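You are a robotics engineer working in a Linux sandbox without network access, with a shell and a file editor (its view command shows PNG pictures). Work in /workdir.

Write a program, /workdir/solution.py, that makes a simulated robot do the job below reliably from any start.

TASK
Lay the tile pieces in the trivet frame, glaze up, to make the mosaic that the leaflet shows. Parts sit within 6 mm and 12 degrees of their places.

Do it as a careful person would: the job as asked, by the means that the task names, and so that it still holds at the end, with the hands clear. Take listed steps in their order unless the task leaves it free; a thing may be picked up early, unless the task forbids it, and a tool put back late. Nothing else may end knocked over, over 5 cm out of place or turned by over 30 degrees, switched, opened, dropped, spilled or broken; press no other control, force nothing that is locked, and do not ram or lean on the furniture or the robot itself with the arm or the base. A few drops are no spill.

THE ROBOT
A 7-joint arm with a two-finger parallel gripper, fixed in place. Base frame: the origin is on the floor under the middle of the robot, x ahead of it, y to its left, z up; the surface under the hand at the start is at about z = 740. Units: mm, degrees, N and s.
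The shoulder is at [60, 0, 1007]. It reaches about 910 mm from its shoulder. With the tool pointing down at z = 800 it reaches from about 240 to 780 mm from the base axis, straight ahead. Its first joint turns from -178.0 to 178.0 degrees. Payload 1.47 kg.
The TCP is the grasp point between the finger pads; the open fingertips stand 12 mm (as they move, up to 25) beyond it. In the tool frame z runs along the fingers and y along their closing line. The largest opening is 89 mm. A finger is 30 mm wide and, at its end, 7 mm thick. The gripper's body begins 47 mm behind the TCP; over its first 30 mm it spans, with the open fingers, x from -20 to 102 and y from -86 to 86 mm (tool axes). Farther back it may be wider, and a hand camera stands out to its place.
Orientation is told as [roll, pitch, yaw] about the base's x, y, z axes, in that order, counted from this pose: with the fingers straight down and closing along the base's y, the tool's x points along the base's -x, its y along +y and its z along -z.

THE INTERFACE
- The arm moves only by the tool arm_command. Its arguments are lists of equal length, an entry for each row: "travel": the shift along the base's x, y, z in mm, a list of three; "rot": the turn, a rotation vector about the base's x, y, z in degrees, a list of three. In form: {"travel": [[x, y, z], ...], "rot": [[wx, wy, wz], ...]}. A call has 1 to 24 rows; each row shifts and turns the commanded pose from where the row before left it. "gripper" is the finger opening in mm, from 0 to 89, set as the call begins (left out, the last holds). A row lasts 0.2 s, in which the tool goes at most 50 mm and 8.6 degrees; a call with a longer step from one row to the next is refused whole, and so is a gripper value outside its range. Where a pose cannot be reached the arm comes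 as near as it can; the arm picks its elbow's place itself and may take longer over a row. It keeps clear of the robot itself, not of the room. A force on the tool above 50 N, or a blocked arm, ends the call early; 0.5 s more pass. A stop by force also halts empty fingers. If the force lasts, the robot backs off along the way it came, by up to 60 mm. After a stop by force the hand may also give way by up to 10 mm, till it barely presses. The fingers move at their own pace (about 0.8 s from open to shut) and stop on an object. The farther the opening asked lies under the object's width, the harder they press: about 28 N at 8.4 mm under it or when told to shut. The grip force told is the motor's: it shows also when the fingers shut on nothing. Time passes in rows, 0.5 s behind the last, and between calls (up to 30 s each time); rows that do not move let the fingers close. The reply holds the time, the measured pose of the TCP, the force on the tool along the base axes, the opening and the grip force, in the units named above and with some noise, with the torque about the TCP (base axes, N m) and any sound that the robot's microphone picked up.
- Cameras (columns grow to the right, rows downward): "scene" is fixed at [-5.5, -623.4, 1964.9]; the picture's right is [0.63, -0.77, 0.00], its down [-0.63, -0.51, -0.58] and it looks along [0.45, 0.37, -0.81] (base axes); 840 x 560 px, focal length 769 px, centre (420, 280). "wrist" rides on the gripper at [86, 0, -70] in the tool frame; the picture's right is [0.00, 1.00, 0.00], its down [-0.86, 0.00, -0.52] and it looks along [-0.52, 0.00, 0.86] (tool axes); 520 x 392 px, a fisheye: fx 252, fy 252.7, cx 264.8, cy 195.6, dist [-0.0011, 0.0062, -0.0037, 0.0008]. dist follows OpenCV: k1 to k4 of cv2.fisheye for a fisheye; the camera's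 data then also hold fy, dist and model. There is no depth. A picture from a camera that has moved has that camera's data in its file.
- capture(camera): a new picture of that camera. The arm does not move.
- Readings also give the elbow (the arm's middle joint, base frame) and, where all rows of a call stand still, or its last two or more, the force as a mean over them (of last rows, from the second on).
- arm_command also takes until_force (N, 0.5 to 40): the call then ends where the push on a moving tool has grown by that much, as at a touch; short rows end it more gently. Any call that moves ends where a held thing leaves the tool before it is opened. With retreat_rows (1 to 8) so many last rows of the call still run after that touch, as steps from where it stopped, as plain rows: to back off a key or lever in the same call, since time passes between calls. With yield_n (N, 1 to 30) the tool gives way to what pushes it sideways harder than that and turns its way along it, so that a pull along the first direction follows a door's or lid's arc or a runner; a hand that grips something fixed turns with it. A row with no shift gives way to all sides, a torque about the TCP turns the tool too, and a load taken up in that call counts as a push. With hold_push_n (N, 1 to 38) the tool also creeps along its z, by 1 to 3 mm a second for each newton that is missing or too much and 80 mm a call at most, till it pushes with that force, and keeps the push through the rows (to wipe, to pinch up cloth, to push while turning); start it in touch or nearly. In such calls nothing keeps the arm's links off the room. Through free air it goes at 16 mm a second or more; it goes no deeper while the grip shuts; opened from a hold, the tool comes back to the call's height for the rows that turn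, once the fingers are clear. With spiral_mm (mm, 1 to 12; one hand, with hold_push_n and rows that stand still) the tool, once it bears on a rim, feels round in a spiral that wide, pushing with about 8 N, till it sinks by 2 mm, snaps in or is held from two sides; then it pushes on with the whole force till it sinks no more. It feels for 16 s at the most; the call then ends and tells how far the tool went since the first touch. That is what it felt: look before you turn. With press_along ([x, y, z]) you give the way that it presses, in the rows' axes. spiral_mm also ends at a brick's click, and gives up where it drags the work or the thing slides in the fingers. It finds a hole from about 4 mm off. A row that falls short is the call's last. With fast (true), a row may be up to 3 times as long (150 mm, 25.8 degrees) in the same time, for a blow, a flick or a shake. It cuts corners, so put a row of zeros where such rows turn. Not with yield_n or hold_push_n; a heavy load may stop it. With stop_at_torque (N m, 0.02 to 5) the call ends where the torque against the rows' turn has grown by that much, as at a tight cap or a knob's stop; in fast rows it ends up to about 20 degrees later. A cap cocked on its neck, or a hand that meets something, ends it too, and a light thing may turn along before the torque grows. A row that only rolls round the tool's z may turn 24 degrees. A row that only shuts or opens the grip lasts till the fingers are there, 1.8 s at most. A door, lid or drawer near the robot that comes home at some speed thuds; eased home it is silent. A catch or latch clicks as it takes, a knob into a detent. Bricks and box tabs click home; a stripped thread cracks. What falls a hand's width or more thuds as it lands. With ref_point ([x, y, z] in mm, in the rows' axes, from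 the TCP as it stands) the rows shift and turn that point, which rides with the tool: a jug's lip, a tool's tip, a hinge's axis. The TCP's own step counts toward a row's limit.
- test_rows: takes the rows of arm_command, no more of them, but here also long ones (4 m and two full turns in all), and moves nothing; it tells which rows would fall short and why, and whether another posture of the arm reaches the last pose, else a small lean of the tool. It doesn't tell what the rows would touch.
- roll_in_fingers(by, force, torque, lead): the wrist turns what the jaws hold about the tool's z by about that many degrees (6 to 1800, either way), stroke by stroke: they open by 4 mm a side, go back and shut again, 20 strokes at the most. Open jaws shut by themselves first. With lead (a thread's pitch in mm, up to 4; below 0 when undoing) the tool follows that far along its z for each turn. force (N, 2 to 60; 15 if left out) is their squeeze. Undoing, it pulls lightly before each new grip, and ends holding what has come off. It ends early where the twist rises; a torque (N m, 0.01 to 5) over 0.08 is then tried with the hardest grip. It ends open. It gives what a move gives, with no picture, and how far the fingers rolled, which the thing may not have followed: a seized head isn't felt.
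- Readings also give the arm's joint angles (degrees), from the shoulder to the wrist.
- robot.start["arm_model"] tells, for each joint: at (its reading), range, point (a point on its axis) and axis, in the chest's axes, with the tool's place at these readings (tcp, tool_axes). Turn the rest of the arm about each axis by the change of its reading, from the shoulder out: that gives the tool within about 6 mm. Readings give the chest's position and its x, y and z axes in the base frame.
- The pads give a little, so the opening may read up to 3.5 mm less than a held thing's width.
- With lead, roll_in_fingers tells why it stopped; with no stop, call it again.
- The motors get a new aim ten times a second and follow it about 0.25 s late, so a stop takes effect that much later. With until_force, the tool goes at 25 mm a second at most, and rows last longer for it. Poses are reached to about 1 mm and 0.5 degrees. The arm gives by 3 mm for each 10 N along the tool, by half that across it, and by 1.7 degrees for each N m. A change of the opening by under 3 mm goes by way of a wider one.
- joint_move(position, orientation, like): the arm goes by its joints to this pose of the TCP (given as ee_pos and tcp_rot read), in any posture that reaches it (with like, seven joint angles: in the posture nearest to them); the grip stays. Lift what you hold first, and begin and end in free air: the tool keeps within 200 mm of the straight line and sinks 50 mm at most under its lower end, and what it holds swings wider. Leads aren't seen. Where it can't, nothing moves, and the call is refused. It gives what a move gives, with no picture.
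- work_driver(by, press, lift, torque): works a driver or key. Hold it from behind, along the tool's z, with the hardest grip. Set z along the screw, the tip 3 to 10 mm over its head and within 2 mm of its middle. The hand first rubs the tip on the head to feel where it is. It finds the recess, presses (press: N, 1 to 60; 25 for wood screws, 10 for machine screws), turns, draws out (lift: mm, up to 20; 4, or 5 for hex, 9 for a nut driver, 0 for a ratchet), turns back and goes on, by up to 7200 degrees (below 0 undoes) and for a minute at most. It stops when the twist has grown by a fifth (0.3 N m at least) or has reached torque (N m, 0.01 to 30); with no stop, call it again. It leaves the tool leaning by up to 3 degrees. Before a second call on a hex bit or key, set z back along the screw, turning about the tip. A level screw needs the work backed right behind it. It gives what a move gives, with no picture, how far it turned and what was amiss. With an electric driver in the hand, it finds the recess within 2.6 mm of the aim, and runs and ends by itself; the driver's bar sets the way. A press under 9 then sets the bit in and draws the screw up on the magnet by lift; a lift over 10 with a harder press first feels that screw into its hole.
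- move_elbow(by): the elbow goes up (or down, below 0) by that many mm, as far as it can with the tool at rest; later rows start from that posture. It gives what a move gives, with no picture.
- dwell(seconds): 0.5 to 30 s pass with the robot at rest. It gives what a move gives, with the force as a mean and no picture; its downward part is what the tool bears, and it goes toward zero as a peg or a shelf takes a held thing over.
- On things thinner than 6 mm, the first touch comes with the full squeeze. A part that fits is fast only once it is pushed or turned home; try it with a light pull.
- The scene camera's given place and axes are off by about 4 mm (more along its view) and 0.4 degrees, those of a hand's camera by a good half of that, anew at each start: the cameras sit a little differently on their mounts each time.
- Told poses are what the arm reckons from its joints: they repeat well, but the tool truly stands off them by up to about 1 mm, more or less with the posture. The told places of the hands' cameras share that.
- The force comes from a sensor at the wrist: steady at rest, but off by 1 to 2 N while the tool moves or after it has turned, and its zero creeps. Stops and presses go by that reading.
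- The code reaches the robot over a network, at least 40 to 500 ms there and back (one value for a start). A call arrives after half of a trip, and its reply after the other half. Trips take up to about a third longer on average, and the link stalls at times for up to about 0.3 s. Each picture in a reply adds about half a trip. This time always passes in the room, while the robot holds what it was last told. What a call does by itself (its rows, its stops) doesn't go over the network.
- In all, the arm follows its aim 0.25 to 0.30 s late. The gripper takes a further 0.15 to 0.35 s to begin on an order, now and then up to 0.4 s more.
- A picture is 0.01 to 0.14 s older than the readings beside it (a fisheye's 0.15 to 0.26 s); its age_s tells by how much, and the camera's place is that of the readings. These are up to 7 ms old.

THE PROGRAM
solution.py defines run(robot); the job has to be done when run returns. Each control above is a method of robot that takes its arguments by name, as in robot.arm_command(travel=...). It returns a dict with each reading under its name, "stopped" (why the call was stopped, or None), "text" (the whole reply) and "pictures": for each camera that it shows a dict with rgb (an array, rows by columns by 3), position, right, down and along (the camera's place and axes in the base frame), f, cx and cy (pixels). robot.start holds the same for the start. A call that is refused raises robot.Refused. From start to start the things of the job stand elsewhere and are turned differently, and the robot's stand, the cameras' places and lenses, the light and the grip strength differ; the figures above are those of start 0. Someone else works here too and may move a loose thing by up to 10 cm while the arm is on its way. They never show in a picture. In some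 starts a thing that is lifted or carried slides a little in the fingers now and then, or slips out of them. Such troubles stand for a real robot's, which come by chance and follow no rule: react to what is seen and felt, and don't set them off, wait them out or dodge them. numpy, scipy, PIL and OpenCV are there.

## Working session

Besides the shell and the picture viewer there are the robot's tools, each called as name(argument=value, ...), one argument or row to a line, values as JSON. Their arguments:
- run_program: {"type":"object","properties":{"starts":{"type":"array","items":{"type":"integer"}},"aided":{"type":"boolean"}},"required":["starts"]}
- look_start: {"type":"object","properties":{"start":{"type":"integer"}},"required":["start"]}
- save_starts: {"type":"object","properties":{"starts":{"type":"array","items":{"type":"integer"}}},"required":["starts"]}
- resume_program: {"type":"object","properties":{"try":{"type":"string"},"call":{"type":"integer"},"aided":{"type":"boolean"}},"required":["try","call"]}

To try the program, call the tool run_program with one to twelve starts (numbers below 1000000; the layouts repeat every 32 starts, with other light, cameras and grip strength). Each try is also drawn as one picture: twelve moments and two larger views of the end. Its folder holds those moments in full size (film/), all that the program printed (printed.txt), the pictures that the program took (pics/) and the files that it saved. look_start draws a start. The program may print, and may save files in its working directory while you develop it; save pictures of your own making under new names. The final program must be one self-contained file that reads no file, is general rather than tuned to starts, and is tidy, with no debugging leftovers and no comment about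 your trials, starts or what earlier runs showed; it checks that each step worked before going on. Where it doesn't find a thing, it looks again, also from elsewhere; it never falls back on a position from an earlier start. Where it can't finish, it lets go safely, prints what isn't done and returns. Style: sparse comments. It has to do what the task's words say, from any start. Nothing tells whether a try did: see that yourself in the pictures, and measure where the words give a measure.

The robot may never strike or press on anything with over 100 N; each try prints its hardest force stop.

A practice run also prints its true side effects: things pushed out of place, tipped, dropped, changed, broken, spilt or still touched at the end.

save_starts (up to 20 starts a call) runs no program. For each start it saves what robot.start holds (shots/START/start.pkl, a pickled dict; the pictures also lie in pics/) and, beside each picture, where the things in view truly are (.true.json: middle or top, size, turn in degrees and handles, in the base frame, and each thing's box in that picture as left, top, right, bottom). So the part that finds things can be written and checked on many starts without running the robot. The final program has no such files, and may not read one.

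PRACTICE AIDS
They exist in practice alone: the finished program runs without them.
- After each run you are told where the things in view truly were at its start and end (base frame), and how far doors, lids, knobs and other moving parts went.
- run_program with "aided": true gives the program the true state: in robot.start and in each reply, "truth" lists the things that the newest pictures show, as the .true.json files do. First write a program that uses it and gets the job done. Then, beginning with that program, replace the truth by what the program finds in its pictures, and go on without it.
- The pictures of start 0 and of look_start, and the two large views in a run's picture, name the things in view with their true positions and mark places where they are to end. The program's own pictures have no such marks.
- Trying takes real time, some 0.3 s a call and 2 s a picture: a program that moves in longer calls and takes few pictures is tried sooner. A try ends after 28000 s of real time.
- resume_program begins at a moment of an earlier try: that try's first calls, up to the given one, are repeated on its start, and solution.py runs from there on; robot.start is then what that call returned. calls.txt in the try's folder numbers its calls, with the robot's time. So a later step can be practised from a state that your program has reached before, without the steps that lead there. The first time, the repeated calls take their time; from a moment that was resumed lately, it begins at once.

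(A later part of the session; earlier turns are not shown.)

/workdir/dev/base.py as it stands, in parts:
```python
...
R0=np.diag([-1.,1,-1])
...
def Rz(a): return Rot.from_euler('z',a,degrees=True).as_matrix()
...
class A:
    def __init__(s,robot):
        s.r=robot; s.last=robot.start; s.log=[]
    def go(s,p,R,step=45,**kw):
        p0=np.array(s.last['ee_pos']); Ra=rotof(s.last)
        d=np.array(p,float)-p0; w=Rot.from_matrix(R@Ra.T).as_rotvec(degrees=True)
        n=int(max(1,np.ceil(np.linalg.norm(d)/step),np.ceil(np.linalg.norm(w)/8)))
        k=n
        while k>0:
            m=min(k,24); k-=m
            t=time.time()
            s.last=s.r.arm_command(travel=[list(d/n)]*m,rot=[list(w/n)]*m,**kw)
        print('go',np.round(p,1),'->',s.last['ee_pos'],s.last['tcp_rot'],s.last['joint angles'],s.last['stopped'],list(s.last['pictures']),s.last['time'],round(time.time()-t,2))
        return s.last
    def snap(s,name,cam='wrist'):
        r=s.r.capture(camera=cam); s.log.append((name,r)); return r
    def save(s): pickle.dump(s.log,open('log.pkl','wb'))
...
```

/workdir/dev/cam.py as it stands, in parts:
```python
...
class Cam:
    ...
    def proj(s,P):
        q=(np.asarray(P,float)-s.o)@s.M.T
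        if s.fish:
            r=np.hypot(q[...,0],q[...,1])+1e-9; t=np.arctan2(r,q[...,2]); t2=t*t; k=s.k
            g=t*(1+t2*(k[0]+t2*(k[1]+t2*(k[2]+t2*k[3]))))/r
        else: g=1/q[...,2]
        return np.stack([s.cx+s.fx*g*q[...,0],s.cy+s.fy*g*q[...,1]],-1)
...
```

run_program(
  starts=[1,7,9],
  aided=true,
)

```text
start 1: the program ran to its end; ended at 167 s after 91 calls; force stops 0; side effects: none; picture: runs/005_start1/film.png
truly, at the start (base frame, mm): trivet frame middle [550.0, 61.0, 749.0], turned -71.0 degrees; small tile piece middle [531.0, 326.0, 745.0], turned 176.0 degrees; small tile piece middle [639.0, -171.0, 745.0], turned 124.0 degrees; small tile piece middle [641.0, -252.0, 745.0], turned 10.0 degrees; small tile piece middle [693.0, 165.0, 745.0], turned -176.0 degrees; small tile piece middle [413.0, -273.0, 745.0], turned -163.0 degrees; small tile piece middle [635.0, 376.0, 745.0], turned 60.0 degrees; small tile piece middle [349.0, 254.0, 745.0], turned 74.0 degrees; large tile piece middle [559.0, 232.0, 745.0], turned 86.0 degrees; large tile piece middle [567.0, -308.0, 745.0], turned -97.0 degrees; large tile piece middle [734.0, 84.0, 745.0], turned -42.0 degrees; large tile piece middle [747.0, 364.0, 745.0], turned 150.0 degrees; large tile piece middle [714.0, -43.0, 745.0], turned -139.0 degrees; large tile piece middle [397.0, -15.0, 745.0], turned -92.0 degrees; large tile piece middle [524.0, -216.0, 745.0], turned 139.0 degrees; knurled valve nut middle [515.0, 475.0, 747.0], turned -90.0 degrees
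truly, at the end (base frame, mm): trivet frame middle [550.0, 61.0, 749.0], turned -71.0 degrees; small tile piece middle [639.0, -171.0, 745.0], turned 124.0 degrees; small tile piece middle [641.0, -252.0, 745.0], turned 10.0 degrees; small tile piece middle [693.0, 165.0, 745.0], turned -176.0 degrees; small tile piece middle [413.0, -273.0, 745.0], turned -163.0 degrees; small tile piece middle [360.0, 184.0, 745.0], turned 67.0 degrees; large tile piece middle [559.0, 232.0, 745.0], turned 86.0 degrees; large tile piece middle [567.0, -308.0, 745.0], turned -97.0 degrees; large tile piece middle [734.0, 84.0, 745.0], turned -42.0 degrees; large tile piece middle [747.0, 364.0, 745.0], turned 150.0 degrees; large tile piece middle [714.0, -43.0, 745.0], turned -139.0 degrees; large tile piece middle [397.0, -15.0, 745.0], turned -92.0 degrees; large tile piece middle [524.0, -216.0, 745.0], turned 139.0 degrees; hopper middle [700.0, -660.0, 760.0], turned -90.0 degrees
, 794.7] [-0.3, 0.3, 163.7] [-8.1, 26.3, -8.9, 112.6, 6.4, 41.1, -4.6] None [] 107.8 1.58
go [ 650.3 -132.6  795. ] -> [650.4, -133.1, 794.9] [0.2, 0.0, 77.1] [6.2, 40.1, -23.3, 92.7, 19.0, 51.3, 78.6] None [] 111.2 1.52
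go [ 650.4 -133.1  794.9] -> [650.4, -133.1, 794.8] [0.3, -0.2, 177.4] [-9.2, 37.6, -4.1, 93.3, 2.8, 49.3, -11.7] None [] 115.2 2.48
go [ 507.1 -252.3  795. ] -> [506.9, -251.2, 794.3] [-0.1, 0.0, -119.3] [-34.1, 22.5, 5.0, 118.4, -3.1, 39.3, -87.9] None [] 117.6 1.85
go [ 464.2 -188.1  795. ] -> [464.2, -189.2, 795.9] [-0.2, 0.2, 154.8] [-17.9, 12.2, -7.2, 133.7, 3.0, 34.0, -2.2] None [] 121.0 1.57
go [ 540.9 -179.7  795. ] -> [541.3, -179.8, 794.8] [0.1, -0.2, 69.3] [-3.0, 23.7, -18.2, 117.8, 11.6, 40.1, 82.0] None [] 124.4 2.11
go [ 541.3 -179.8  794.8] -> [540.8, -179.8, 795.0] [0.4, -0.4, 169.7] [-18.9, 22.7, -1.5, 117.9, 0.3, 39.8, -10.2] None [] 128.2 2.18
go [ 625.1 -288.7  795. ] -> [626.2, -288.3, 795.4] [-0.3, 0.4, -117.2] [-35.1, 43.9, 10.7, 83.1, -8.7, 54.2, -85.0] None [] 131.1 2.03
go [ 580.5 -225.7  795. ] -> [579.1, -225.5, 794.7] [0.3, -0.1, 156.5] [-18.3, 31.0, -5.7, 104.6, 3.7, 44.7, -2.3] None [] 134.5 1.6
go [ 656.9 -215.3  795. ] -> [656.8, -216.3, 794.4] [-0.1, -0.3, 70.1] [-4.7, 45.0, -20.5, 83.6, 18.0, 54.5, 79.7] None [] 137.9 2.14
go [ 656.8 -216.3  794.4] -> [657.2, -215.9, 794.7] [-0.3, -0.1, 170.2] [-18.8, 43.2, -1.5, 83.6, 1.6, 53.4, -11.1] None [] 141.7 1.84
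go [ 388.5 -304.6  795. ] -> [388.7, -304.4, 794.7] [0.1, 0.3, -132.6] [-46.5, 12.6, 3.6, 133.3, -0.9, 34.0, -89.6] None [] 144.1 1.46
go [ 360.8 -232.6  795. ] -> [360.8, -232.6, 794.4] [-0.1, -0.2, 141.9] [-35.0, 2.5, -2.7, 147.1, 0.5, 30.7, -0.1] None [] 147.5 2.07
go [ 437.5 -241.4  795. ] -> [437.8, -242.1, 795.5] [0.2, -0.1, 57.4] [-24.1, 12.9, -8.4, 132.8, 3.4, 34.7, 87.4] None [] 150.9 1.44
go [ 437.8 -242.1  795.5] -> [437.9, -241.8, 795.5] [0.2, -0.1, 157.6] [-38.5, 12.8, 5.9, 132.9, -2.6, 34.5, -8.2] None [] 154.7 1.72
go [ 546.2 -342.2  795. ] -> [546.0, -341.9, 794.7] [-0.3, 0.1, -125.2] [-49.8, 37.1, 17.5, 96.2, -13.8, 49.1, -81.3] None [] 157.6 1.21
go [ 510.6 -273.7  795. ] -> [510.4, -274.0, 794.7] [0.0, -0.1, 148.7] [-33.1, 24.7, 1.9, 114.7, -1.2, 40.7, 0.8] None [] 161.0 1.55
go [ 587.8 -273.8  795. ] -> [587.9, -274.1, 794.9] [0.2, 0.0, 62.6] [-17.3, 36.4, -12.1, 96.2, 9.6, 48.6, 84.0] None [] 164.4 1.91
go [ 587.9 -274.1  900. ] -> [587.2, -273.5, 900.6] [0.1, 0.0, 62.6] [-16.1, 27.9, -14.0, 91.3, 7.4, 61.8, 85.3] None [] 166.4 1.2

start 7: the program ran to its end; ended at 195 s after 98 calls; force stops 0; side effects: none; picture: runs/005_start7/film.png
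truly, at the start (base frame, mm): trivet frame middle [482.0, -12.0, 749.0], turned 11.0 degrees; small tile piece middle [452.0, 136.0, 745.0], turned 123.0 degrees; small tile piece middle [672.0, -154.0, 745.0], turned -108.0 degrees; small tile piece middle [745.0, 31.0, 745.0], turned -41.0 degrees; small tile piece middle [755.0, 127.0, 745.0], turned 174.0 degrees; small tile piece middle [574.0, -152.0, 745.0], turned -7.0 degrees; small tile piece middle [464.0, 218.0, 745.0], turned -26.0 degrees; small tile piece middle [640.0, -88.0, 745.0], turned -92.0 degrees; large tile piece middle [663.0, 218.0, 745.0], turned 25.0 degrees; large tile piece middle [719.0, -50.0, 745.0], turned 3.0 degrees; large tile piece middle [618.0, -350.0, 745.0], turned 131.0 degrees; large tile piece middle [646.0, 61.0, 745.0], turned -92.0 degrees; large tile piece middle [676.0, 138.0, 745.0], turned 106.0 degrees; large tile piece middle [664.0, -252.0, 745.0], turned 59.0 degrees; large tile piece middle [542.0, -229.0, 745.0], turned -45.0 degrees; spout middle [677.0, 375.0, 826.0], turned 0.0 degrees
truly, at the end (base frame, mm): trivet frame middle [482.0, -12.0, 749.0], turned 11.0 degrees; small tile piece middle [452.0, 136.0, 745.0], turned 123.0 degrees; small tile piece middle [672.0, -154.0, 745.0], turned -108.0 degrees; small tile piece middle [745.0, 31.0, 745.0], turned -41.0 degrees; small tile piece middle [755.0, 127.0, 745.0], turned 174.0 degrees; small tile piece middle [574.0, -152.0, 745.0], turned -7.0 degrees; small tile piece middle [464.0, 218.0, 745.0], turned -26.0 degrees; small tile piece middle [640.0, -88.0, 745.0], turned -92.0 degrees; large tile piece middle [636.0, 272.0, 745.0], turned 67.0 degrees; large tile piece middle [719.0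, -50.0, 745.0], turned 3.0 degrees; large tile piece middle [618.0, -350.0, 745.0], turned 131.0 degrees; large tile piece middle [646.0, 61.0, 745.0], turned -92.0 degrees; large tile piece middle [676.0, 138.0, 745.0], turned 106.0 degrees; large tile piece middle [664.0, -252.0, 745.0], turned 59.0 degrees; large tile piece middle [542.0, -229.0, 745.0], turned -45.0 degrees; leaflet middle [924.0, -40.0, 873.0], turned -90.0 degrees
133.8, 795.0] [-0.1, 0.4, 163.3] [4.0, 16.9, -20.5, 128.5, 10.3, 35.7, -7.3] None [] 132.3 1.55
go [ 585.3 -113.6  795. ] -> [585.5, -113.8, 795.4] [-0.1, -0.1, 77.7] [18.5, 30.7, -33.3, 111.5, 23.8, 44.4, 74.0] None [] 136.0 2.02
go [ 585.5 -113.8  795.4] -> [585.3, -113.3, 794.6] [0.2, 0.0, 178.1] [1.0, 26.9, -14.0, 112.2, 9.2, 41.9, -16.5] None [] 140.0 2.0
go [ 662.2 -192.8  795. ] -> [662.4, -193.1, 794.7] [-0.4, -0.3, -108.0] [-16.9, 42.9, -1.0, 84.0, 0.5, 53.6, -90.0] None [] 143.1 2.35
go [ 608.  -137.9  795. ] -> [608.3, -138.2, 795.2] [0.1, 0.2, 165.5] [1.0, 31.7, -16.9, 105.1, 12.3, 44.8, -7.7] None [] 146.7 1.65
go [ 681.8 -115.2  795. ] -> [682.9, -114.1, 795.4] [0.1, 0.0, 79.7] [12.5, 47.6, -31.5, 83.1, 27.4, 57.0, 74.6] None [] 150.4 1.82
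go [ 682.9 -114.1  795.4] -> [682.1, -114.3, 794.9] [0.0, 0.1, 179.9] [-1.5, 43.2, -11.8, 84.6, 10.1, 53.2, -16.1] None [] 154.5 1.54
go [ 524.8 -265.1  795. ] -> [524.7, -265.7, 795.3] [0.2, 0.1, -119.9] [-24.4, 25.8, -5.7, 113.0, 3.9, 41.2, -92.7] None [] 157.3 1.4
go [ 482.4 -200.7  795. ] -> [482.5, -200.3, 794.8] [-0.3, -0.2, 154.4] [-5.9, 16.7, -19.5, 128.5, 9.8, 36.4, -6.9] None [] 160.9 1.94
go [ 559.2 -192.9  795. ] -> [559.7, -192.8, 794.5] [0.2, 0.1, 69.3] [7.5, 30.0, -30.8, 111.8, 21.4, 44.1, 75.1] None [] 164.5 1.66
go [ 559.7 -192.8  794.5] -> [560.1, -193.5, 795.0] [0.3, 0.2, 169.0] [-9.8, 26.4, -12.1, 112.7, 7.7, 41.4, -15.4] None [] 168.7 1.9
go [ 648.6 -288.9  795. ] -> [647.6, -288.0, 795.5] [0.0, -0.2, -115.8] [-26.7, 47.2, 1.0, 76.5, -1.2, 56.4, -89.6] None [] 171.6 1.4
go [ 603.1 -226.6  795. ] -> [603.2, -226.9, 795.3] [0.0, 0.1, 157.2] [-9.8, 35.5, -15.1, 98.3, 11.8, 47.7, -7.4] None [] 175.2 1.56
go [ 679.4 -215.1  795. ] -> [680.0, -214.0, 794.6] [-0.1, 0.1, 70.6] [0.1, 51.4, -28.6, 75.2, 25.6, 59.6, 77.1] None [] 178.8 1.56
go [ 680.  -214.   794.6] -> [680.0, -213.9, 795.1] [-0.1, 0.2, 171.0] [-11.3, 47.9, -11.2, 76.2, 10.1, 56.7, -15.5] None [] 183.0 1.95
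go [ 596.7 -383.9  795. ] -> [596.5, -384.7, 794.8] [0.1, -0.4, -125.6] [-35.1, 48.4, -0.6, 74.5, 0.0, 57.0, -89.9] None [] 185.6 1.88
go [ 562.1 -314.9  795. ] -> [562.3, -314.7, 795.3] [-0.3, 0.4, 147.7] [-16.6, 36.5, -18.3, 97.4, 14.9, 48.1, -9.2] None [] 189.3 1.66
go [ 639.3 -316.1  795. ] -> [639.3, -315.6, 794.6] [0.1, 0.0, 61.3] [-8.2, 53.3, -31.4, 73.1, 28.4, 61.4, 75.8] None [] 192.9 1.6
go [ 639.3 -315.6  900. ] -> [639.4, -315.7, 900.5] [0.1, 0.0, 61.5] [-8.6, 46.5, -33.4, 66.7, 24.7, 73.6, 78.0] None [] 195.1 1.12

start 9: the program ran to its end; ended at 106 s after 70 calls; force stops 0; side effects: none; picture: runs/005_start9/film.png
truly, at the start (base frame, mm): trivet frame middle [643.0, 51.0, 749.0], turned -89.0 degrees; small tile piece middle [645.0, -87.0, 745.0], turned 103.0 degrees; small tile piece middle [458.0, -155.0, 745.0], turned -140.0 degrees; small tile piece middle [600.0, -271.0, 745.0], turned -127.0 degrees; small tile piece middle [686.0, 369.0, 745.0], turned -129.0 degrees; small tile piece middle [501.0, -57.0, 745.0], turned -102.0 degrees; small tile piece middle [455.0, 436.0, 745.0], turned 13.0 degrees; small tile piece middle [777.0, 31.0, 745.0], turned -119.0 degrees; large tile piece middle [592.0, 264.0, 745.0], turned -151.0 degrees; large tile piece middle [538.0, -172.0, 745.0], turned 74.0 degrees; large tile piece middle [746.0, -220.0, 745.0], turned -39.0 degrees; large tile piece middle [462.0, 247.0, 745.0], turned -50.0 degrees; large tile piece middle [581.0, 361.0, 745.0], turned -92.0 degrees; large tile piece middle [468.0, 83.0, 745.0], turned 152.0 degrees; large tile piece middle [721.0, -122.0, 745.0], turned -87.0 degrees
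truly, at the end (base frame, mm): trivet frame middle [643.0, 51.0, 749.0], turned -89.0 degrees; small tile piece middle [645.0, -87.0, 745.0], turned 103.0 degrees; small tile piece middle [458.0, -155.0, 745.0], turned -140.0 degrees; small tile piece middle [600.0, -271.0, 745.0], turned -127.0 degrees; small tile piece middle [686.0, 369.0, 745.0], turned -129.0 degrees; small tile piece middle [501.0, -57.0, 745.0], turned -102.0 degrees; small tile piece middle [455.0, 436.0, 745.0], turned 13.0 degrees; small tile piece middle [777.0, 31.0, 745.0], turned -119.0 degrees; large tile piece middle [592.0, 264.0, 745.0], turned -151.0 degrees; large tile piece middle [538.0, -172.0, 745.0], turned 74.0 degrees; large tile piece middle [746.0, -220.0, 745.0], turned -39.0 degrees; large tile piece middle [462.0, 247.0, 745.0], turned -50.0 degrees; large tile piece middle [581.0, 361.0, 745.0], turned -92.0 degrees; large tile piece middle [468.0, 83.0, 745.0], turned 152.0 degrees; large tile piece middle [721.0, -122.0, 745.0], turned -87.0 degrees; leaflet middle [924.0, 60.0, 873.0], turned -90.0 degrees
 795.3] [0.1, -0.2, 172.3] [-90.7, 16.4, 80.5, 146.1, -29.3, 34.9, 21.9] None [] 57.1 1.51
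go [506.1 -17.3 795. ] -> [506.9, -16.9, 795.0] [0.0, 0.2, 88.2] [-50.0, 18.8, 47.5, 132.4, -23.6, 37.1, 106.9] None [] 59.9 1.29
go [506.9 -16.9 795. ] -> [506.7, -16.8, 795.2] [0.1, 0.0, -171.9] [-67.3, 30.3, 65.6, 130.8, -41.7, 43.9, 19.5] None [] 63.2 1.54
go [ 639.1 -126.6  795. ] -> [638.5, -126.3, 794.6] [-0.5, 0.1, -102.2] [-58.1, 56.8, 61.9, 93.2, -54.2, 65.2, -59.6] None [] 65.6 1.06
go [579.7 -77.3 795. ] -> [580.3, -76.9, 795.2] [0.4, -0.2, 171.5] [-57.5, 39.3, 54.7, 112.4, -42.2, 51.1, 28.3] None [] 68.4 1.27
go [650.9 -47.4 795. ] -> [650.8, -47.2, 795.2] [0.2, 0.0, 85.4] [-33.8, 41.6, 35.8, 95.7, -29.3, 52.6, 108.0] None [] 71.3 1.27
go [650.8 -47.2 795.2] -> [651.2, -48.1, 795.4] [0.2, 0.0, -174.8] [-45.6, 50.1, 52.8, 94.5, -45.5, 59.3, 16.9] None [] 74.5 1.44
go [ 443.5 -192.3  795. ] -> [442.5, -191.6, 795.3] [0.1, 0.1, -116.5] [-102.3, 39.4, 76.4, 133.5, -53.4, 50.1, -52.4] None [] 76.8 1.09
go [ 396.5 -131.   795. ] -> [396.4, -130.3, 794.8] [0.1, 0.0, 158.4] [-115.2, 15.2, 90.6, 150.0, -28.4, 33.5, 21.3] None [] 79.7 1.44
go [ 472.5 -117.7  795. ] -> [472.7, -118.9, 795.0] [-0.3, -0.1, 74.2] [-69.2, 16.2, 52.0, 136.6, -22.3, 35.0, 105.9] None [] 82.5 1.43
go [ 472.7 -118.9  795. ] -> [472.8, -119.0, 795.3] [-0.2, 0.1, 174.3] [-86.1, 28.9, 69.4, 134.5, -41.6, 42.5, 19.5] None [] 85.8 1.55
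go [ 524.5 -209.6  795. ] -> [523.4, -209.1, 794.8] [-0.2, 0.2, -114.4] [-84.9, 48.8, 68.5, 115.1, -55.2, 58.1, -53.9] None [] 88.2 1.24
go [ 475.9 -149.7  795. ] -> [476.5, -150.5, 794.7] [0.1, -0.4, 160.2] [-84.6, 28.8, 64.9, 131.5, -39.9, 43.2, 28.6] None [] 91.0 1.59
go [ 551.5 -134.4  795. ] -> [551.9, -133.7, 795.0] [0.2, 0.0, 74.9] [-55.5, 29.3, 42.3, 117.6, -28.4, 43.7, 109.6] None [] 93.8 1.23
go [ 551.9 -133.7  795. ] -> [552.0, -133.9, 795.5] [0.1, 0.2, 175.0] [-70.5, 40.2, 60.3, 116.3, -46.2, 51.2, 20.8] None [] 97.1 1.57
go [ 582.1 -306.8  795. ] -> [581.2, -306.7, 794.2] [-0.3, 0.0, -120.5] [-74.4, 58.7, 61.8, 89.7, -55.1, 66.6, -59.8] None [] 99.5 1.2
go [ 541.  -241.4  795. ] -> [540.2, -241.6, 795.3] [0.1, -0.3, 153.1] [-74.3, 41.0, 54.0, 109.4, -42.2, 52.4, 27.8] None [] 102.3 1.48
go [ 617.9 -235.2  795. ] -> [618.3, -235.3, 795.1] [0.2, 0.0, 66.9] [-50.7, 43.8, 35.3, 91.7, -29.5, 54.3, 107.8] None [] 105.2 1.58
go [ 618.3 -235.3  900. ] -> [618.6, -234.8, 899.7] [0.1, 0.0, 67.2] [-52.8, 35.8, 39.8, 86.9, -24.1, 66.2, 104.4] None [] 106.4 0.71
```

```bash
cd /workdir; python3 - <<'E'
import pickle,cv2,numpy as np,sys
sys.path.insert(0,'dev'); from cam import *
rows=[]
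for s in (1,7,9):
    L=pickle.load(open(f'runs/005_start{s}/log.pkl','rb'))
    T=[(n,r) for n,r in L if n[0]=='tile']
    row=[]
    for n,r in T[3::5][:6]:
        c=Cam(r['pictures']['wrist']); u,v=c.proj(np.array(n[1]['centre'])+[0,0,5]).astype(int)
        im=cv2.copyMakeBorder(c.rgb,80,80,80,80,0)[v:v+160,u:u+160]
        row.append(cv2.resize(im,None,fx=1.7,fy=1.7,interpolation=cv2.INTER_NEAREST))
    while len(row)<6: row.append(row[0]*0)
    rows.append(np.hstack(row))
    sv=[r['pictures']['wrist']['rgb'] for n,r in L if n=='survey']
    rows.append(cv2.resize(np.hstack([sv[0],sv[1],sv[4]]),(rows[0].shape[1],410)))
cv2.imwrite('out/a.png',np.vstack(rows[:5])[...,::-1])
E
```

```text
(no output)
```

View /workdir/out/a.png

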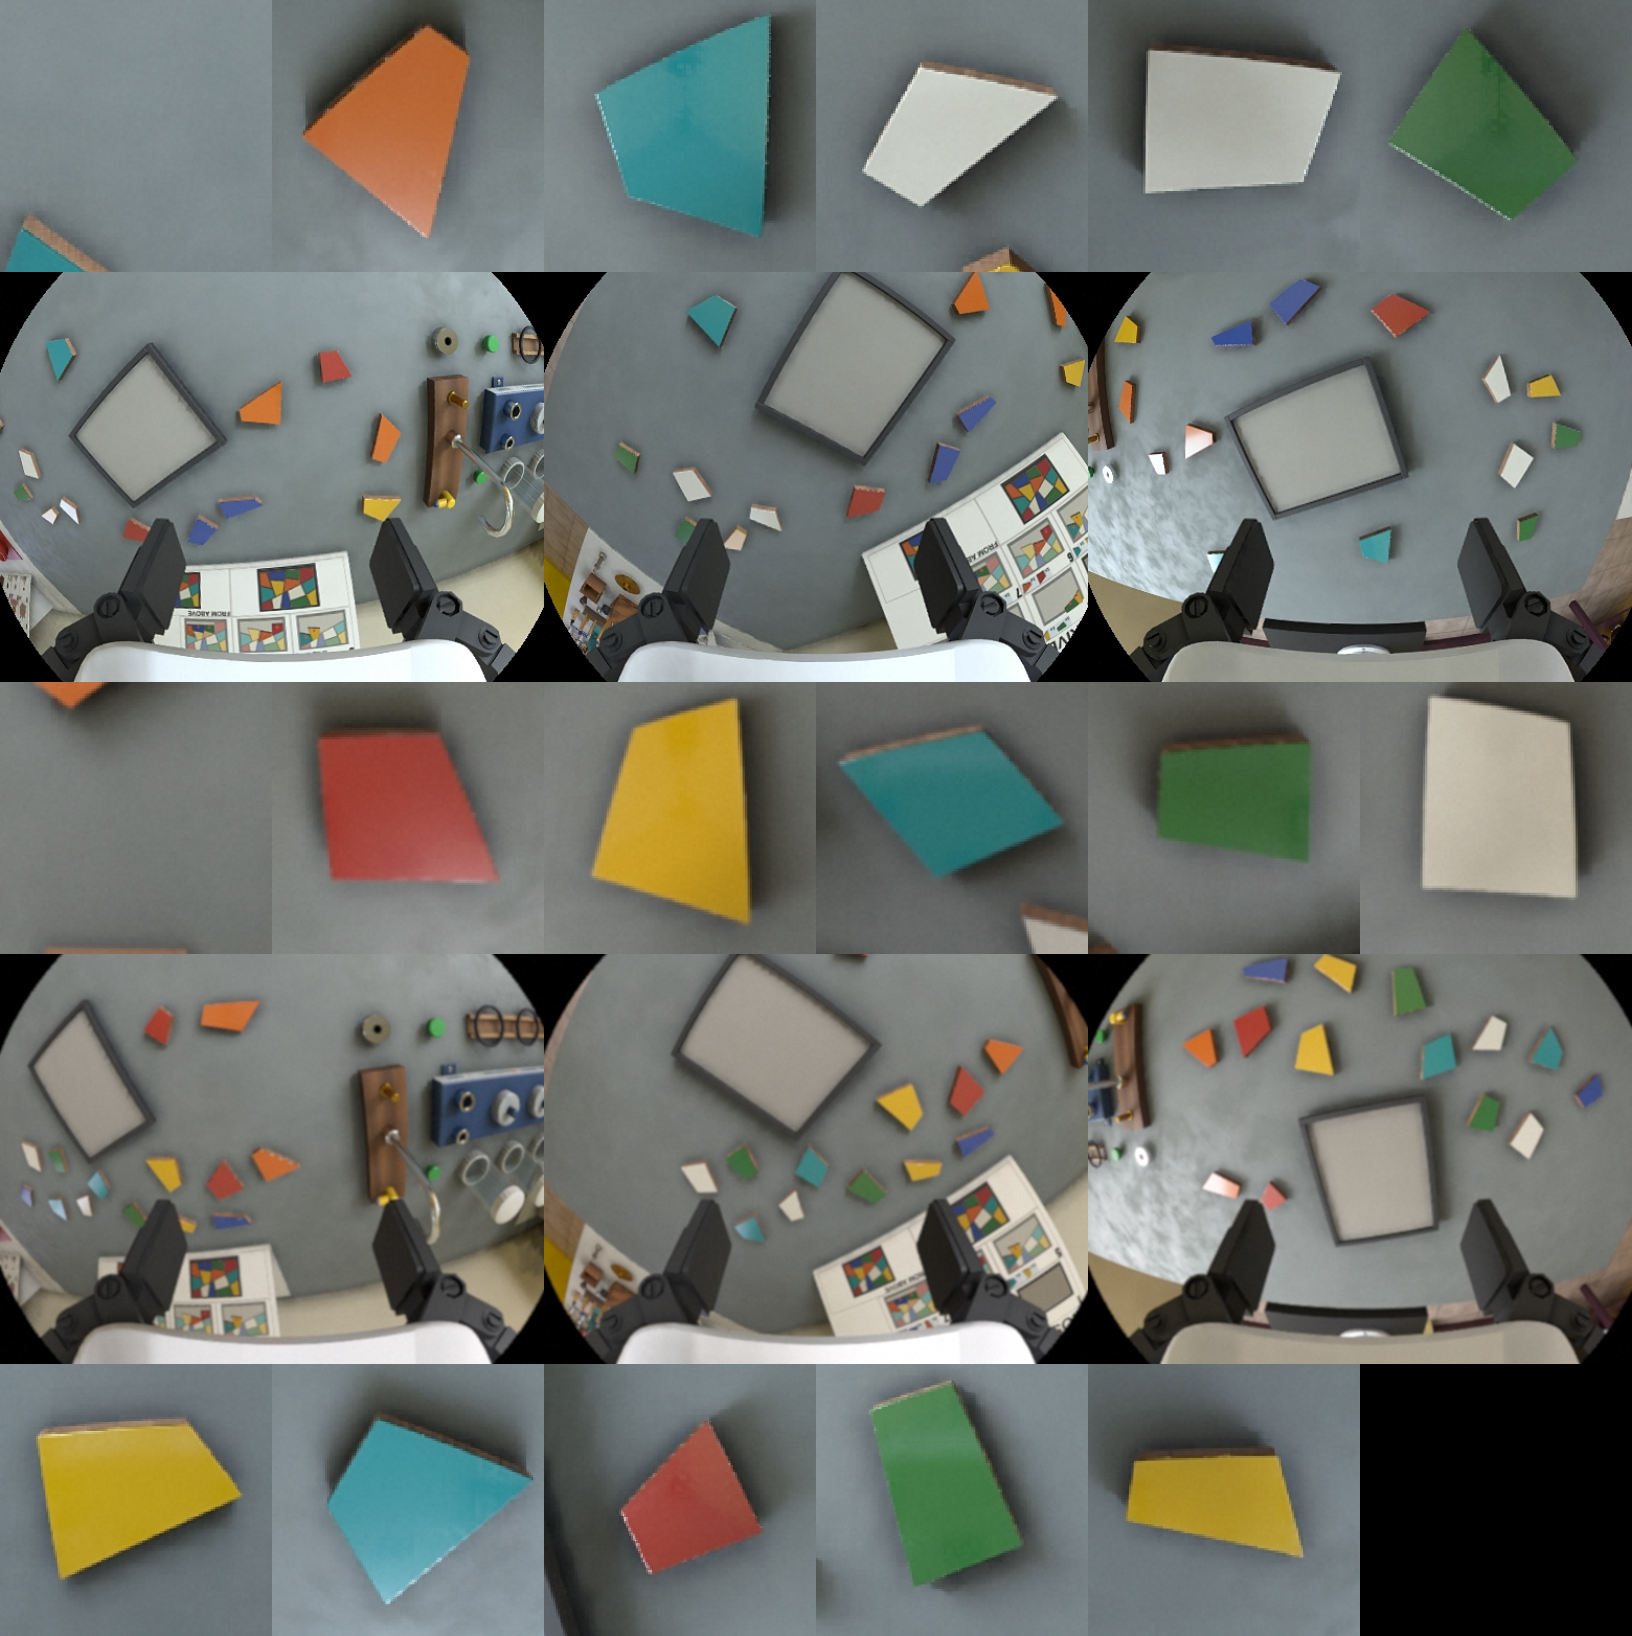

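```bash
cd /workdir; cat > dev/leaf.py <<'E'
import pickle,cv2,numpy as np,sys
sys.path.insert(0,'dev'); from cam import *
from scipy.optimize import least_squares
from scipy.ndimage import map_coordinates
L=pickle.load(open('runs/004_start0/log.pkl','rb'))
def prof(c,H,P):
    h=np.concatenate([P,np.ones(P.shape[:-1]+(1,))],-1)@H.T; h/=h[...,2:]
    uv=c.proj(c.o+h@c.M)
    return np.stack([map_coordinates(c.rgb[...,k].astype(float),[uv[...,1],uv[...,0]],order=1) for k in range(3)],-1)
def edge(c,H,a,b,w=5,m=.12):
    a=np.array(a,float);b=np.array(b,float); t=(b-a)/np.linalg.norm(b-a); n=np.array([-t[1],t[0]])
    s=np.arange(-w,w+.01,.25); out=[]
    K=max(2,int(np.linalg.norm(b-a)/14))
    for f0,f1 in zip(np.linspace(m,1-m,K+1)[:-1],np.linspace(m,1-m,K+1)[1:]):
        f=np.linspace(f0,f1,20); P=a+(b-a)*f[:,None,None]+n*s[None,:,None]
        p=prof(c,H,P).mean(0); out.append((a+(b-a)*f.mean(),n,s,p))
    return out
cuts=[((-90,-36),(90,48)),((-69,70),(-45,-15)),((-4,70),(3,8)),((32,70),(17,14)),((57,70),(58,33)),((-90,9),(-58,28)),((-57,29),(-1,42)),((-42,-14),(-43,-70)),((17,13),(0,-70)),((46,27),(67,-70)),((-42,-28),(5,-41)),((9,-29),(59,-40)),((52,-3),(90,-18))]
pts=[[] for _ in cuts]; ims=[]
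for i,q in ((4,[(240,256),(349,219),(315,125),(207,169)]),(5,[(259,253),(379,207),(343,111),(223,154)])):
    c=Cam(L[i][1]['pictures']['wrist'])
    d=c.ray(np.array(q,float))@c.M.T; n=d[:,:2]/d[:,2:]
    C=np.float32([[98,78],[-98,78],[-98,-78],[98,-78]])
    H=cv2.getPerspectiveTransform(C,np.float32(n))
    for it in range(5):
        ls=[]
        for k in range(4):
            P=[]
            for m,nn,s,p in edge(c,H,C[k],C[(k+1)%4],w=7 if it<2 else 4):
                y=p.sum(1); g=-np.gradient(y); g=np.clip(g-.3*g.max(),0,None); P.append(m+nn*(g@s/g.sum()))
            vx,vy,x0,y0=cv2.fitLine(np.float32(P),cv2.DIST_HUBER,0,.01,.01).ravel(); ls.append(np.array([-vy,vx,vy*x0-vx*y0]))
        C2=np.array([np.cross(ls[k-1],ls[k]) for k in range(4)]); C2=C2[:,:2]/C2[:,2:]
        H=H@cv2.getPerspectiveTransform(C,np.float32(C2))
    for j,(a,b) in enumerate(cuts):
        for m,nn,s,p in edge(c,H,a,b,w=6):
            A=p[:4].mean(0);B=p[-4:].mean(0)
            ch=lambda x:x-x.mean(-1,keepdims=True)
            D=np.stack([A,B,[1,1,1]],1)
            if np.linalg.cond(D)>25: continue
            w=np.linalg.solve(D,p.T); e0=s[0]+np.clip(w[0],0,1).sum()*.25; e1=s[-1]-np.clip(w[1],0,1).sum()*.25
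            pts[j].append((*(m+nn*(e0+e1)/2),e1-e0))
    X,Y=np.meshgrid(np.arange(-105,105,.25),np.arange(85,-85,-.25)); ims.append(prof(c,H,np.stack([X,Y],-1)).astype(np.uint8))
new=[]
for j,P in enumerate(pts):
    P=np.array(P)
    if len(P)<2: new.append(cuts[j]); print(j,'few'); continue
    vx,vy,x0,y0=cv2.fitLine(np.float32(P[:,:2]),cv2.DIST_HUBER,0,.01,.01).ravel(); t=np.array([vx,vy]);o=np.array([x0,y0])
    e=[o+t*((np.array(a)-o)@t) for a in cuts[j]]; new.append(e); print(j,len(P),np.round(e,1).tolist(),np.median(P[:,2]).round(2),np.std((P[:,:2]-o)@[-vy,vx]).round(2))
im=np.ascontiguousarray(ims[1])
for a,b in new: cv2.line(im,(int((a[0]+105)*4),int((85-a[1])*4)),(int((b[0]+105)*4),int((85-b[1])*4)),(255,0,255),1)
cv2.rectangle(im,(60,60),(780,620),(255,0,255),1)
cv2.imwrite('out/a.png',im[...,::-1]); np.save('out/cuts.npy',np.array(new,float))
E
python3 dev/leaf.py
```

```text
0 few
1 few
2 few
3 few
4 few
5 few
6 few
7 few
8 few
9 few
10 few
11 few
12 few
```

View /workdir/out/a.png

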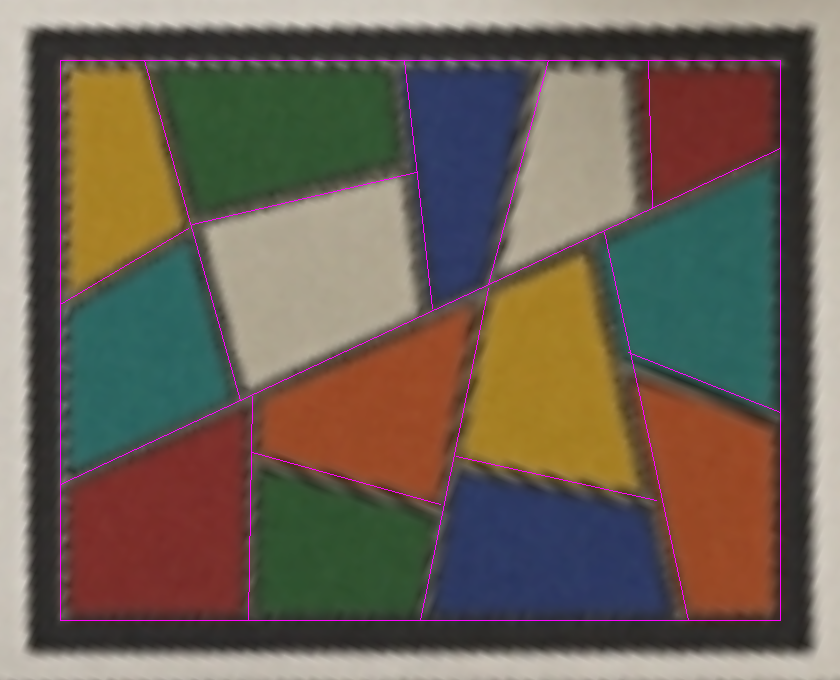

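```bash
cd /workdir; sed -i 's/D=np.stack(\[A,B,\[1,1,1\]\],1)/D=np.stack([A,B,[90,86,78]],1)/; s/np.linalg.cond(D)>25/np.linalg.cond(D)>40/' dev/leaf.py
python3 - <<'E'
s=open('/workdir/dev/leaf.py').read()
s=s.replace("""            D=np.stack([A,B,[90,86,78]],1)
            if np.linalg.cond(D)>40: continue
            w=np.linalg.solve(D,p.T); e0=s[0]+np.clip(w[0],0,1).sum()*.25; e1=s[-1]-np.clip(w[1],0,1).sum()*.25
""","""            G=np.array([80,76,68.])
            def cross(p,A):
                f=np.linalg.norm(p-A,axis=1)/np.linalg.norm(A-G); k=np.argmax(f>.5); return (k-(f[k]-.5)/(f[k]-f[k-1]+1e-9))*.25
            e0=s[0]+cross(p,A); e1=s[-1]-cross(p[::-1],B)
            if not 1<e1-e0<5: continue
""").replace("((-4,70),(3,8)),((32,70),(17,14)),((57,70),(58,33))","((-5.5,70),(1.5,7)),((29.5,70),(16.5,14)),((54,70),(55.5,32))").replace("((46,27),(67,-70))","((43,26),(65.5,-70))").replace("((52,-3),(90,-18))","((50,-5),(90,-20))")
open('/workdir/dev/leaf.py','w').write(s)
E
python3 dev/leaf.py
cat > dev/shape.py <<'E'
import pickle,cv2,numpy as np,sys,json
sys.path.insert(0,'dev'); from cam import *
cuts=np.load('out/cuts.npy').tolist()+[[(-90,-70),(90,-70)],[(90,-70),(90,70)],[(90,70),(-90,70)],[(-90,70),(-90,-70)]]
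B,Rr,T,Lf=13,14,15,16
# ccw edge lists, in the truth's order
tiles={'red s':[0,Rr,T,4],'white s':[0,4,T,3],'yellow s':[5,1,T,Lf],'blue s':[0,3,T,2],'green s':[B,8,10,7],'orange s':[B,Rr,12,9],'teal s':[0,1,5,Lf],
'orange l':[10,8,0,7],'green l':[6,2,T,1],'blue l':[B,9,11,8],'yellow l':[11,9,0,8],'red l':[B,7,0,Lf],'teal l':[12,Rr,0,9],'white l':[0,2,6,1]}
def line(c):
    a,b=np.array(c,float); t=(b-a)/np.linalg.norm(b-a); n=np.array([-t[1],t[0]]); return np.array([*n,-n@a])
def poly(cuts,e,g,gw):
    ls=[line(cuts[k]) for k in e]
    def V(ls):
        v=np.array([np.cross(ls[k-1],ls[k]) for k in range(4)]); return v[:,:2]/v[:,2:]
    c=V(ls).mean(0); ls=[l*np.sign(l@[*c,1])-[0,0,g/2 if k<13 else gw] for l,k in zip(ls,e)]
    return V(ls)
if __name__=='__main__':
    tr=[t['size'][:2] for t in json.load(open('shots/0/pics/000_scene.true.json'))['things'] if 'tile' in t['name']]
    for (n,e),t in zip(tiles.items(),tr):
        p=poly(cuts,e,3,1.5); print(n,np.ptp(p,axis=0).round(1),t)
E
python3 dev/shape.py
```

```text
0 27 [[-89.9, -36.1], [90.6, 46.6]] 4.04 0.23
1 11 [[-67.8, 70.3], [-45.3, -15.1]] 4.58 0.18
2 8 [[-6.2, 69.9], [1.6, 7.0]] 4.22 0.15
3 8 [[28.8, 70.1], [17.2, 13.8]] 4.16 0.15
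4 4 [[52.8, 69.9], [56.1, 32.0]] 4.2 0.05
5 4 [[-89.4, 7.9], [-57.6, 27.3]] 3.87 0.02
6 8 [[-57.2, 29.7], [-1.5, 43.9]] 3.13 0.14
7 8 [[-41.6, -14.0], [-42.9, -70.0]] 3.59 0.19
8 10 [[16.0, 13.2], [0.8, -70.1]] 3.73 0.11
9 14 [[42.4, 25.9], [64.9, -70.1]] 4.38 0.57
10 6 [[-42.3, -29.2], [4.5, -42.7]] 3.75 0.24
11 6 [[8.6, -30.9], [58.8, -41.0]] 3.92 0.11
12 5 [[49.4, -6.9], [90.1, -19.7]] 4.6 0.37
red s [34.1 35.4] [35.0, 35.0]
white s [35.5 53. ] [36.0, 53.0]
yellow s [30.1 58.3] [30.0, 58.0]
blue s [31.5 60.4] [32.0, 60.0]
green s [45.3 37.2] [45.0, 37.0]
orange s [36.3 59.1] [37.0, 60.0]
teal s [41.5 59.4] [42.0, 60.0]
orange l [54.2 50.9] [55.0, 51.0]
green l [61.2 37. ] [61.0, 37.0]
blue l [60.4 36. ] [61.0, 36.0]
yellow l [46.3 61.4] [47.0, 62.0]
red l [45.4 52.2] [45.0, 53.0]
teal l [44.1 61.6] [45.0, 63.0]
white l [55.4 55.2] [56.0, 56.0]
```

```bash
cd /workdir; sed -i "s/        print('go',/        if s.verbose: print('go',/; s/s.log=\[\]/s.log=[]; s.verbose=False/" dev/base.py; cat dev/base.py > solution.py; cat >> solution.py <<'E'
Z=[[0,0,0]]
def touch(a,xy,z0,R,g,name):
    a.go([*xy,z0],R,gripper=g); r0=a.r.arm_command(travel=Z*5,rot=Z*5); f0=r0['ft_force'][2]
    r=a.r.arm_command(travel=[[0,0,-1]]*24,rot=Z*24,until_force=3); a.last=r
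    r2=a.r.dwell(seconds=.5)
    o=[(r['ee_pos'][2],round(r['ft_force'][2]-f0,1)),(r2['ee_pos'][2],round(r2['ft_force'][2]-f0,1))]
    for k in range(2):
        r3=a.r.arm_command(travel=[[0,0,-.7]]+Z*3,rot=Z*4); o.append((r3['ee_pos'][2],round(r3['ft_force'][2]-f0,1)))
    a.last=r3
    print(name,g,r['grip_width'],r['tcp_rot'],o,r['stopped'])
    a.go([*xy,z0+5],R)
def run(robot):
    a=A(robot)
    R=Rz(-90)@R0
    a.go([430,100,850],R)
    for g in (89,70,55,45,35,20,0): touch(a,(430,100),772,R,g,'table')
    a.go([430,100,830],R); a.go([675,-90,830],R)
    touch(a,(675,-90),782,R,0,'floor')
    a.go([675,-90,800],R); a.go([601,-90,800],R)
    touch(a,(601,-90),792,R,0,'rim')
    a.go([601,-90,800],R); a.go([548,184,800],R)
    touch(a,(548,184),785,R,0,'tile')
    a.go([600,0,850],R,gripper=89)
    # small steps
    for d in (.3,.3,.3,-.3,-.3,-.3,1,-1,.5,-.5):
        r=robot.arm_command(travel=[[d,0,0]]+Z*2,rot=Z*3); print(d,r['ee_pos'],r['tcp_rot'],end='; ')
    a.last=r; print()
    for k in range(2):
        a.go([640-40*k,0,850],R); print(a.last['ee_pos'],[a.snap('lag')['pictures']['wrist']['position'].tolist() for _ in range(3)],robot.dwell(seconds=1)['ee_pos'])
    a.go([700,0,800],Rz(180)@R0)
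    for t in (0,10,20,30,40,50):
        lo,hi=700,1000
        for k in range(8):
            m=(lo+hi)/2
            r=robot.test_rows(travel=[[0,0,0],[m-700,0,-35]],rot=[[0,-t,0],[0,0,0]])
            if r.get('would fall short') and 'row' in str(r.get('would fall short')): hi=m
            else: lo=m; ok=r
        print('tilt',t,'reach',lo-60)
    print(ok)
    for y in (180,90):
        a.go(np.array([675,-90,800])-Rz(y)@R0[:,0]*20,Rz(y)@R0); robot.dwell(seconds=.5); a.snap('frame')
    a.save()
E
```

```text
(no output)
```

run_program(
  starts=[0],
)

```text
start 0: the program ran to its end; ended at 149 s after 153 calls; force stops 0; side effects: none; picture: runs/006_start0/film.png
truly, at the start (base frame, mm): trivet frame middle [675.0, -90.0, 749.0], turned -90.0 degrees; small tile piece middle [548.0, -176.0, 745.0], turned -61.0 degrees; small tile piece middle [770.0, -460.0, 745.0], turned 113.0 degrees; small tile piece middle [477.0, -120.0, 745.0], turned 113.0 degrees; small tile piece middle [742.0, 61.0, 745.0], turned 72.0 degrees; small tile piece middle [809.0, -153.0, 745.0], turned 50.0 degrees; small tile piece middle [521.0, -28.0, 745.0], turned -83.0 degrees; small tile piece middle [807.0, -75.0, 745.0], turned -107.0 degrees; large tile piece middle [548.0, 184.0, 745.0], turned -87.0 degrees; large tile piece middle [644.0, -354.0, 745.0], turned -88.0 degrees; large tile piece middle [802.0, -264.0, 745.0], turned 39.0 degrees; large tile piece middle [657.0, 96.0, 745.0], turned -35.0 degrees; large tile piece middle [709.0, 230.0, 745.0], turned -135.0 degrees; large tile piece middle [507.0, -374.0, 745.0], turned -109.0 degrees; large tile piece middle [679.0, -243.0, 745.0], turned 94.0 degrees; knurled valve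 nut middle [565.0, 325.0, 747.0], turned -90.0 degrees
truly, at the end (base frame, mm): trivet frame middle [675.0, -90.0, 749.0], turned -90.0 degrees; small tile piece middle [548.0, -176.0, 745.0], turned -61.0 degrees; small tile piece middle [770.0, -460.0, 745.0], turned 113.0 degrees; small tile piece middle [477.0, -120.0, 745.0], turned 113.0 degrees; small tile piece middle [742.0, 61.0, 745.0], turned 72.0 degrees; small tile piece middle [809.0, -153.0, 745.0], turned 50.0 degrees; small tile piece middle [521.0, -28.0, 745.0], turned -83.0 degrees; small tile piece middle [807.0, -75.0, 745.0], turned -107.0 degrees; large tile piece middle [549.0, 184.0, 745.0], turned -87.0 degrees; large tile piece middle [644.0, -354.0, 745.0], turned -88.0 degrees; large tile piece middle [802.0, -264.0, 745.0], turned 39.0 degrees; large tile piece middle [657.0, 96.0, 745.0], turned -35.0 degrees; large tile piece middle [507.0, -374.0, 745.0], turned -109.0 degrees; large tile piece middle [679.0, -243.0, 745.0], turned 94.0 degrees; leaflet middle [962.0, -62.0, 873.0], turned -90.0 degrees; spout middle [727.0, 325.0, 826.0], turned 0.0 degrees
, 2.8), (763.6, 2.4)] stopped in row 11: the force on the tool changed by as much as was asked; the commanded pose now lies on the row's line, as far along as the tool got
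table 35 34.7 [0.0, 0.0, -89.6] [(764.8, 0.5), (764.8, -0.1), (764.8, 2.7), (764.8, 2.7)] stopped in row 10: the force on the tool changed by as much as was asked; the commanded pose now lies on the row's line, as far along as the tool got
table 20 20.1 [0.0, 0.0, -90.1] [(765.2, 0.5), (765.2, 0.4), (765.1, 2.8), (765.1, 2.8)] stopped in row 9: the force on the tool changed by as much as was asked; the commanded pose now lies on the row's line, as far along as the tool got
table 0 0.0 [0.0, 0.0, -90.1] [(764.2, 0.1), (764.2, 0.3), (764.2, 2.7), (764.2, 2.6)] stopped in row 10: the force on the tool changed by as much as was asked; the commanded pose now lies on the row's line, as far along as the tool got
floor 0 0.0 [-0.1, 0.1, -90.1] [(776.1, 0.2), (776.1, -0.1), (776.1, 2.3), (776.1, 2.5)] stopped in row 8: the force on the tool changed by as much as was asked; the commanded pose now lies on the row's line, as far along as the tool got
rim 0 0.0 [0.1, 0.0, -90.0] [(781.2, 0.4), (781.2, 0.0), (781.2, 2.5), (781.2, 2.4)] stopped in row 14: the force on the tool changed by as much as was asked; the commanded pose now lies on the row's line, as far along as the tool got
tile 0 0.0 [-0.1, -0.1, -90.1] [(774.1, 0.9), (774.1, 0.5), (774.0, 2.6), (774.0, 2.8)] stopped in row 15: the force on the tool changed by as much as was asked; the commanded pose now lies on the row's line, as far along as the tool got
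0.3 [600.5, -0.4, 850.6] [-0.1, 0.1, -90.0]; 0.3 [600.5, -0.4, 850.6] [-0.1, 0.1, -90.0]; 0.3 [601.2, 0.3, 850.8] [-0.1, 0.1, -90.0]; -0.3 [601.2, 0.3, 850.9] [-0.1, 0.1, -90.0]; -0.3 [600.6, -0.7, 850.7] [-0.1, 0.1, -90.0]; -0.3 [600.6, -0.7, 850.7] [-0.1, 0.1, -90.0]; 1 [601.2, 0.2, 850.7] [-0.1, 0.1, -90.0]; -1 [600.5, -0.5, 851.0] [-0.1, 0.1, -90.0]; 0.5 [600.5, -0.5, 850.9] [-0.1, 0.1, -90.0]; -0.5 [600.5, -0.4, 851.0] [-0.1, 0.1, -90.0]; 
[640.2, 0.4, 850.2] [[639.8, 85.6, 919.9], [639.6, 85.6, 919.5], [639.5, 85.6, 919.6]] [639.5, 0.3, 849.8]
[599.2, 0.5, 848.9] [[599.1, 86.4, 919.3], [599.2, 86.4, 919.3], [599.2, 86.4, 919.0]] [599.6, 0.4, 849.0]
tilt 0 reach 729.0625
tilt 10 reach 770.078125
tilt 20 reach 806.40625
tilt 30 reach 836.875
tilt 40 reach 859.140625
tilt 50 reach 873.203125
{'stopped': None, 'text': 'every row is in reach', 'every row is in reach': '', 'pictures': {}}
```

```bash
cd /workdir; head -5 runs/006_start0/printed.txt | cut -c1-130; ls dev; python3 - <<'E'
import pickle,cv2,numpy as np,sys
L=pickle.load(open('runs/006_start0/log.pkl','rb'))
ims=[cv2.resize(r['pictures']['wrist']['rgb'][:300,40:500],None,fx=1.8,fy=1.8,interpolation=cv2.INTER_CUBIC) for n,r in L if n=='frame']
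cv2.imwrite('out/a.png',np.hstack(ims)[...,::-1])
E
```

```text
table 89 88.7 [0.1, 0.0, -89.7] [(752.2, 5.3), (752.2, 5.4), (752.1, 7.7), (752.1, 7.4)] stopped in row 22: the force on the tool 
table 70 70.1 [0.1, 0.0, -90.1] [(758.8, 0.2), (758.8, 0.0), (758.7, 2.7), (758.7, 2.6)] stopped in row 15: the force on the tool 
table 55 54.9 [-0.1, 0.0, -90.1] [(762.0, 0.7), (762.0, 0.5), (762.0, 2.7), (762.0, 2.7)] stopped in row 12: the force on the tool
table 45 45.0 [0.0, 0.0, -90.1] [(763.6, 0.5), (763.6, 0.5), (763.6, 2.8), (763.6, 2.4)] stopped in row 11: the force on the tool 
table 35 34.7 [0.0, 0.0, -89.6] [(764.8, 0.5), (764.8, -0.1), (764.8, 2.7), (764.8, 2.7)] stopped in row 10: the force on the tool
base.py
cam.py
leaf.py
shape.py
```

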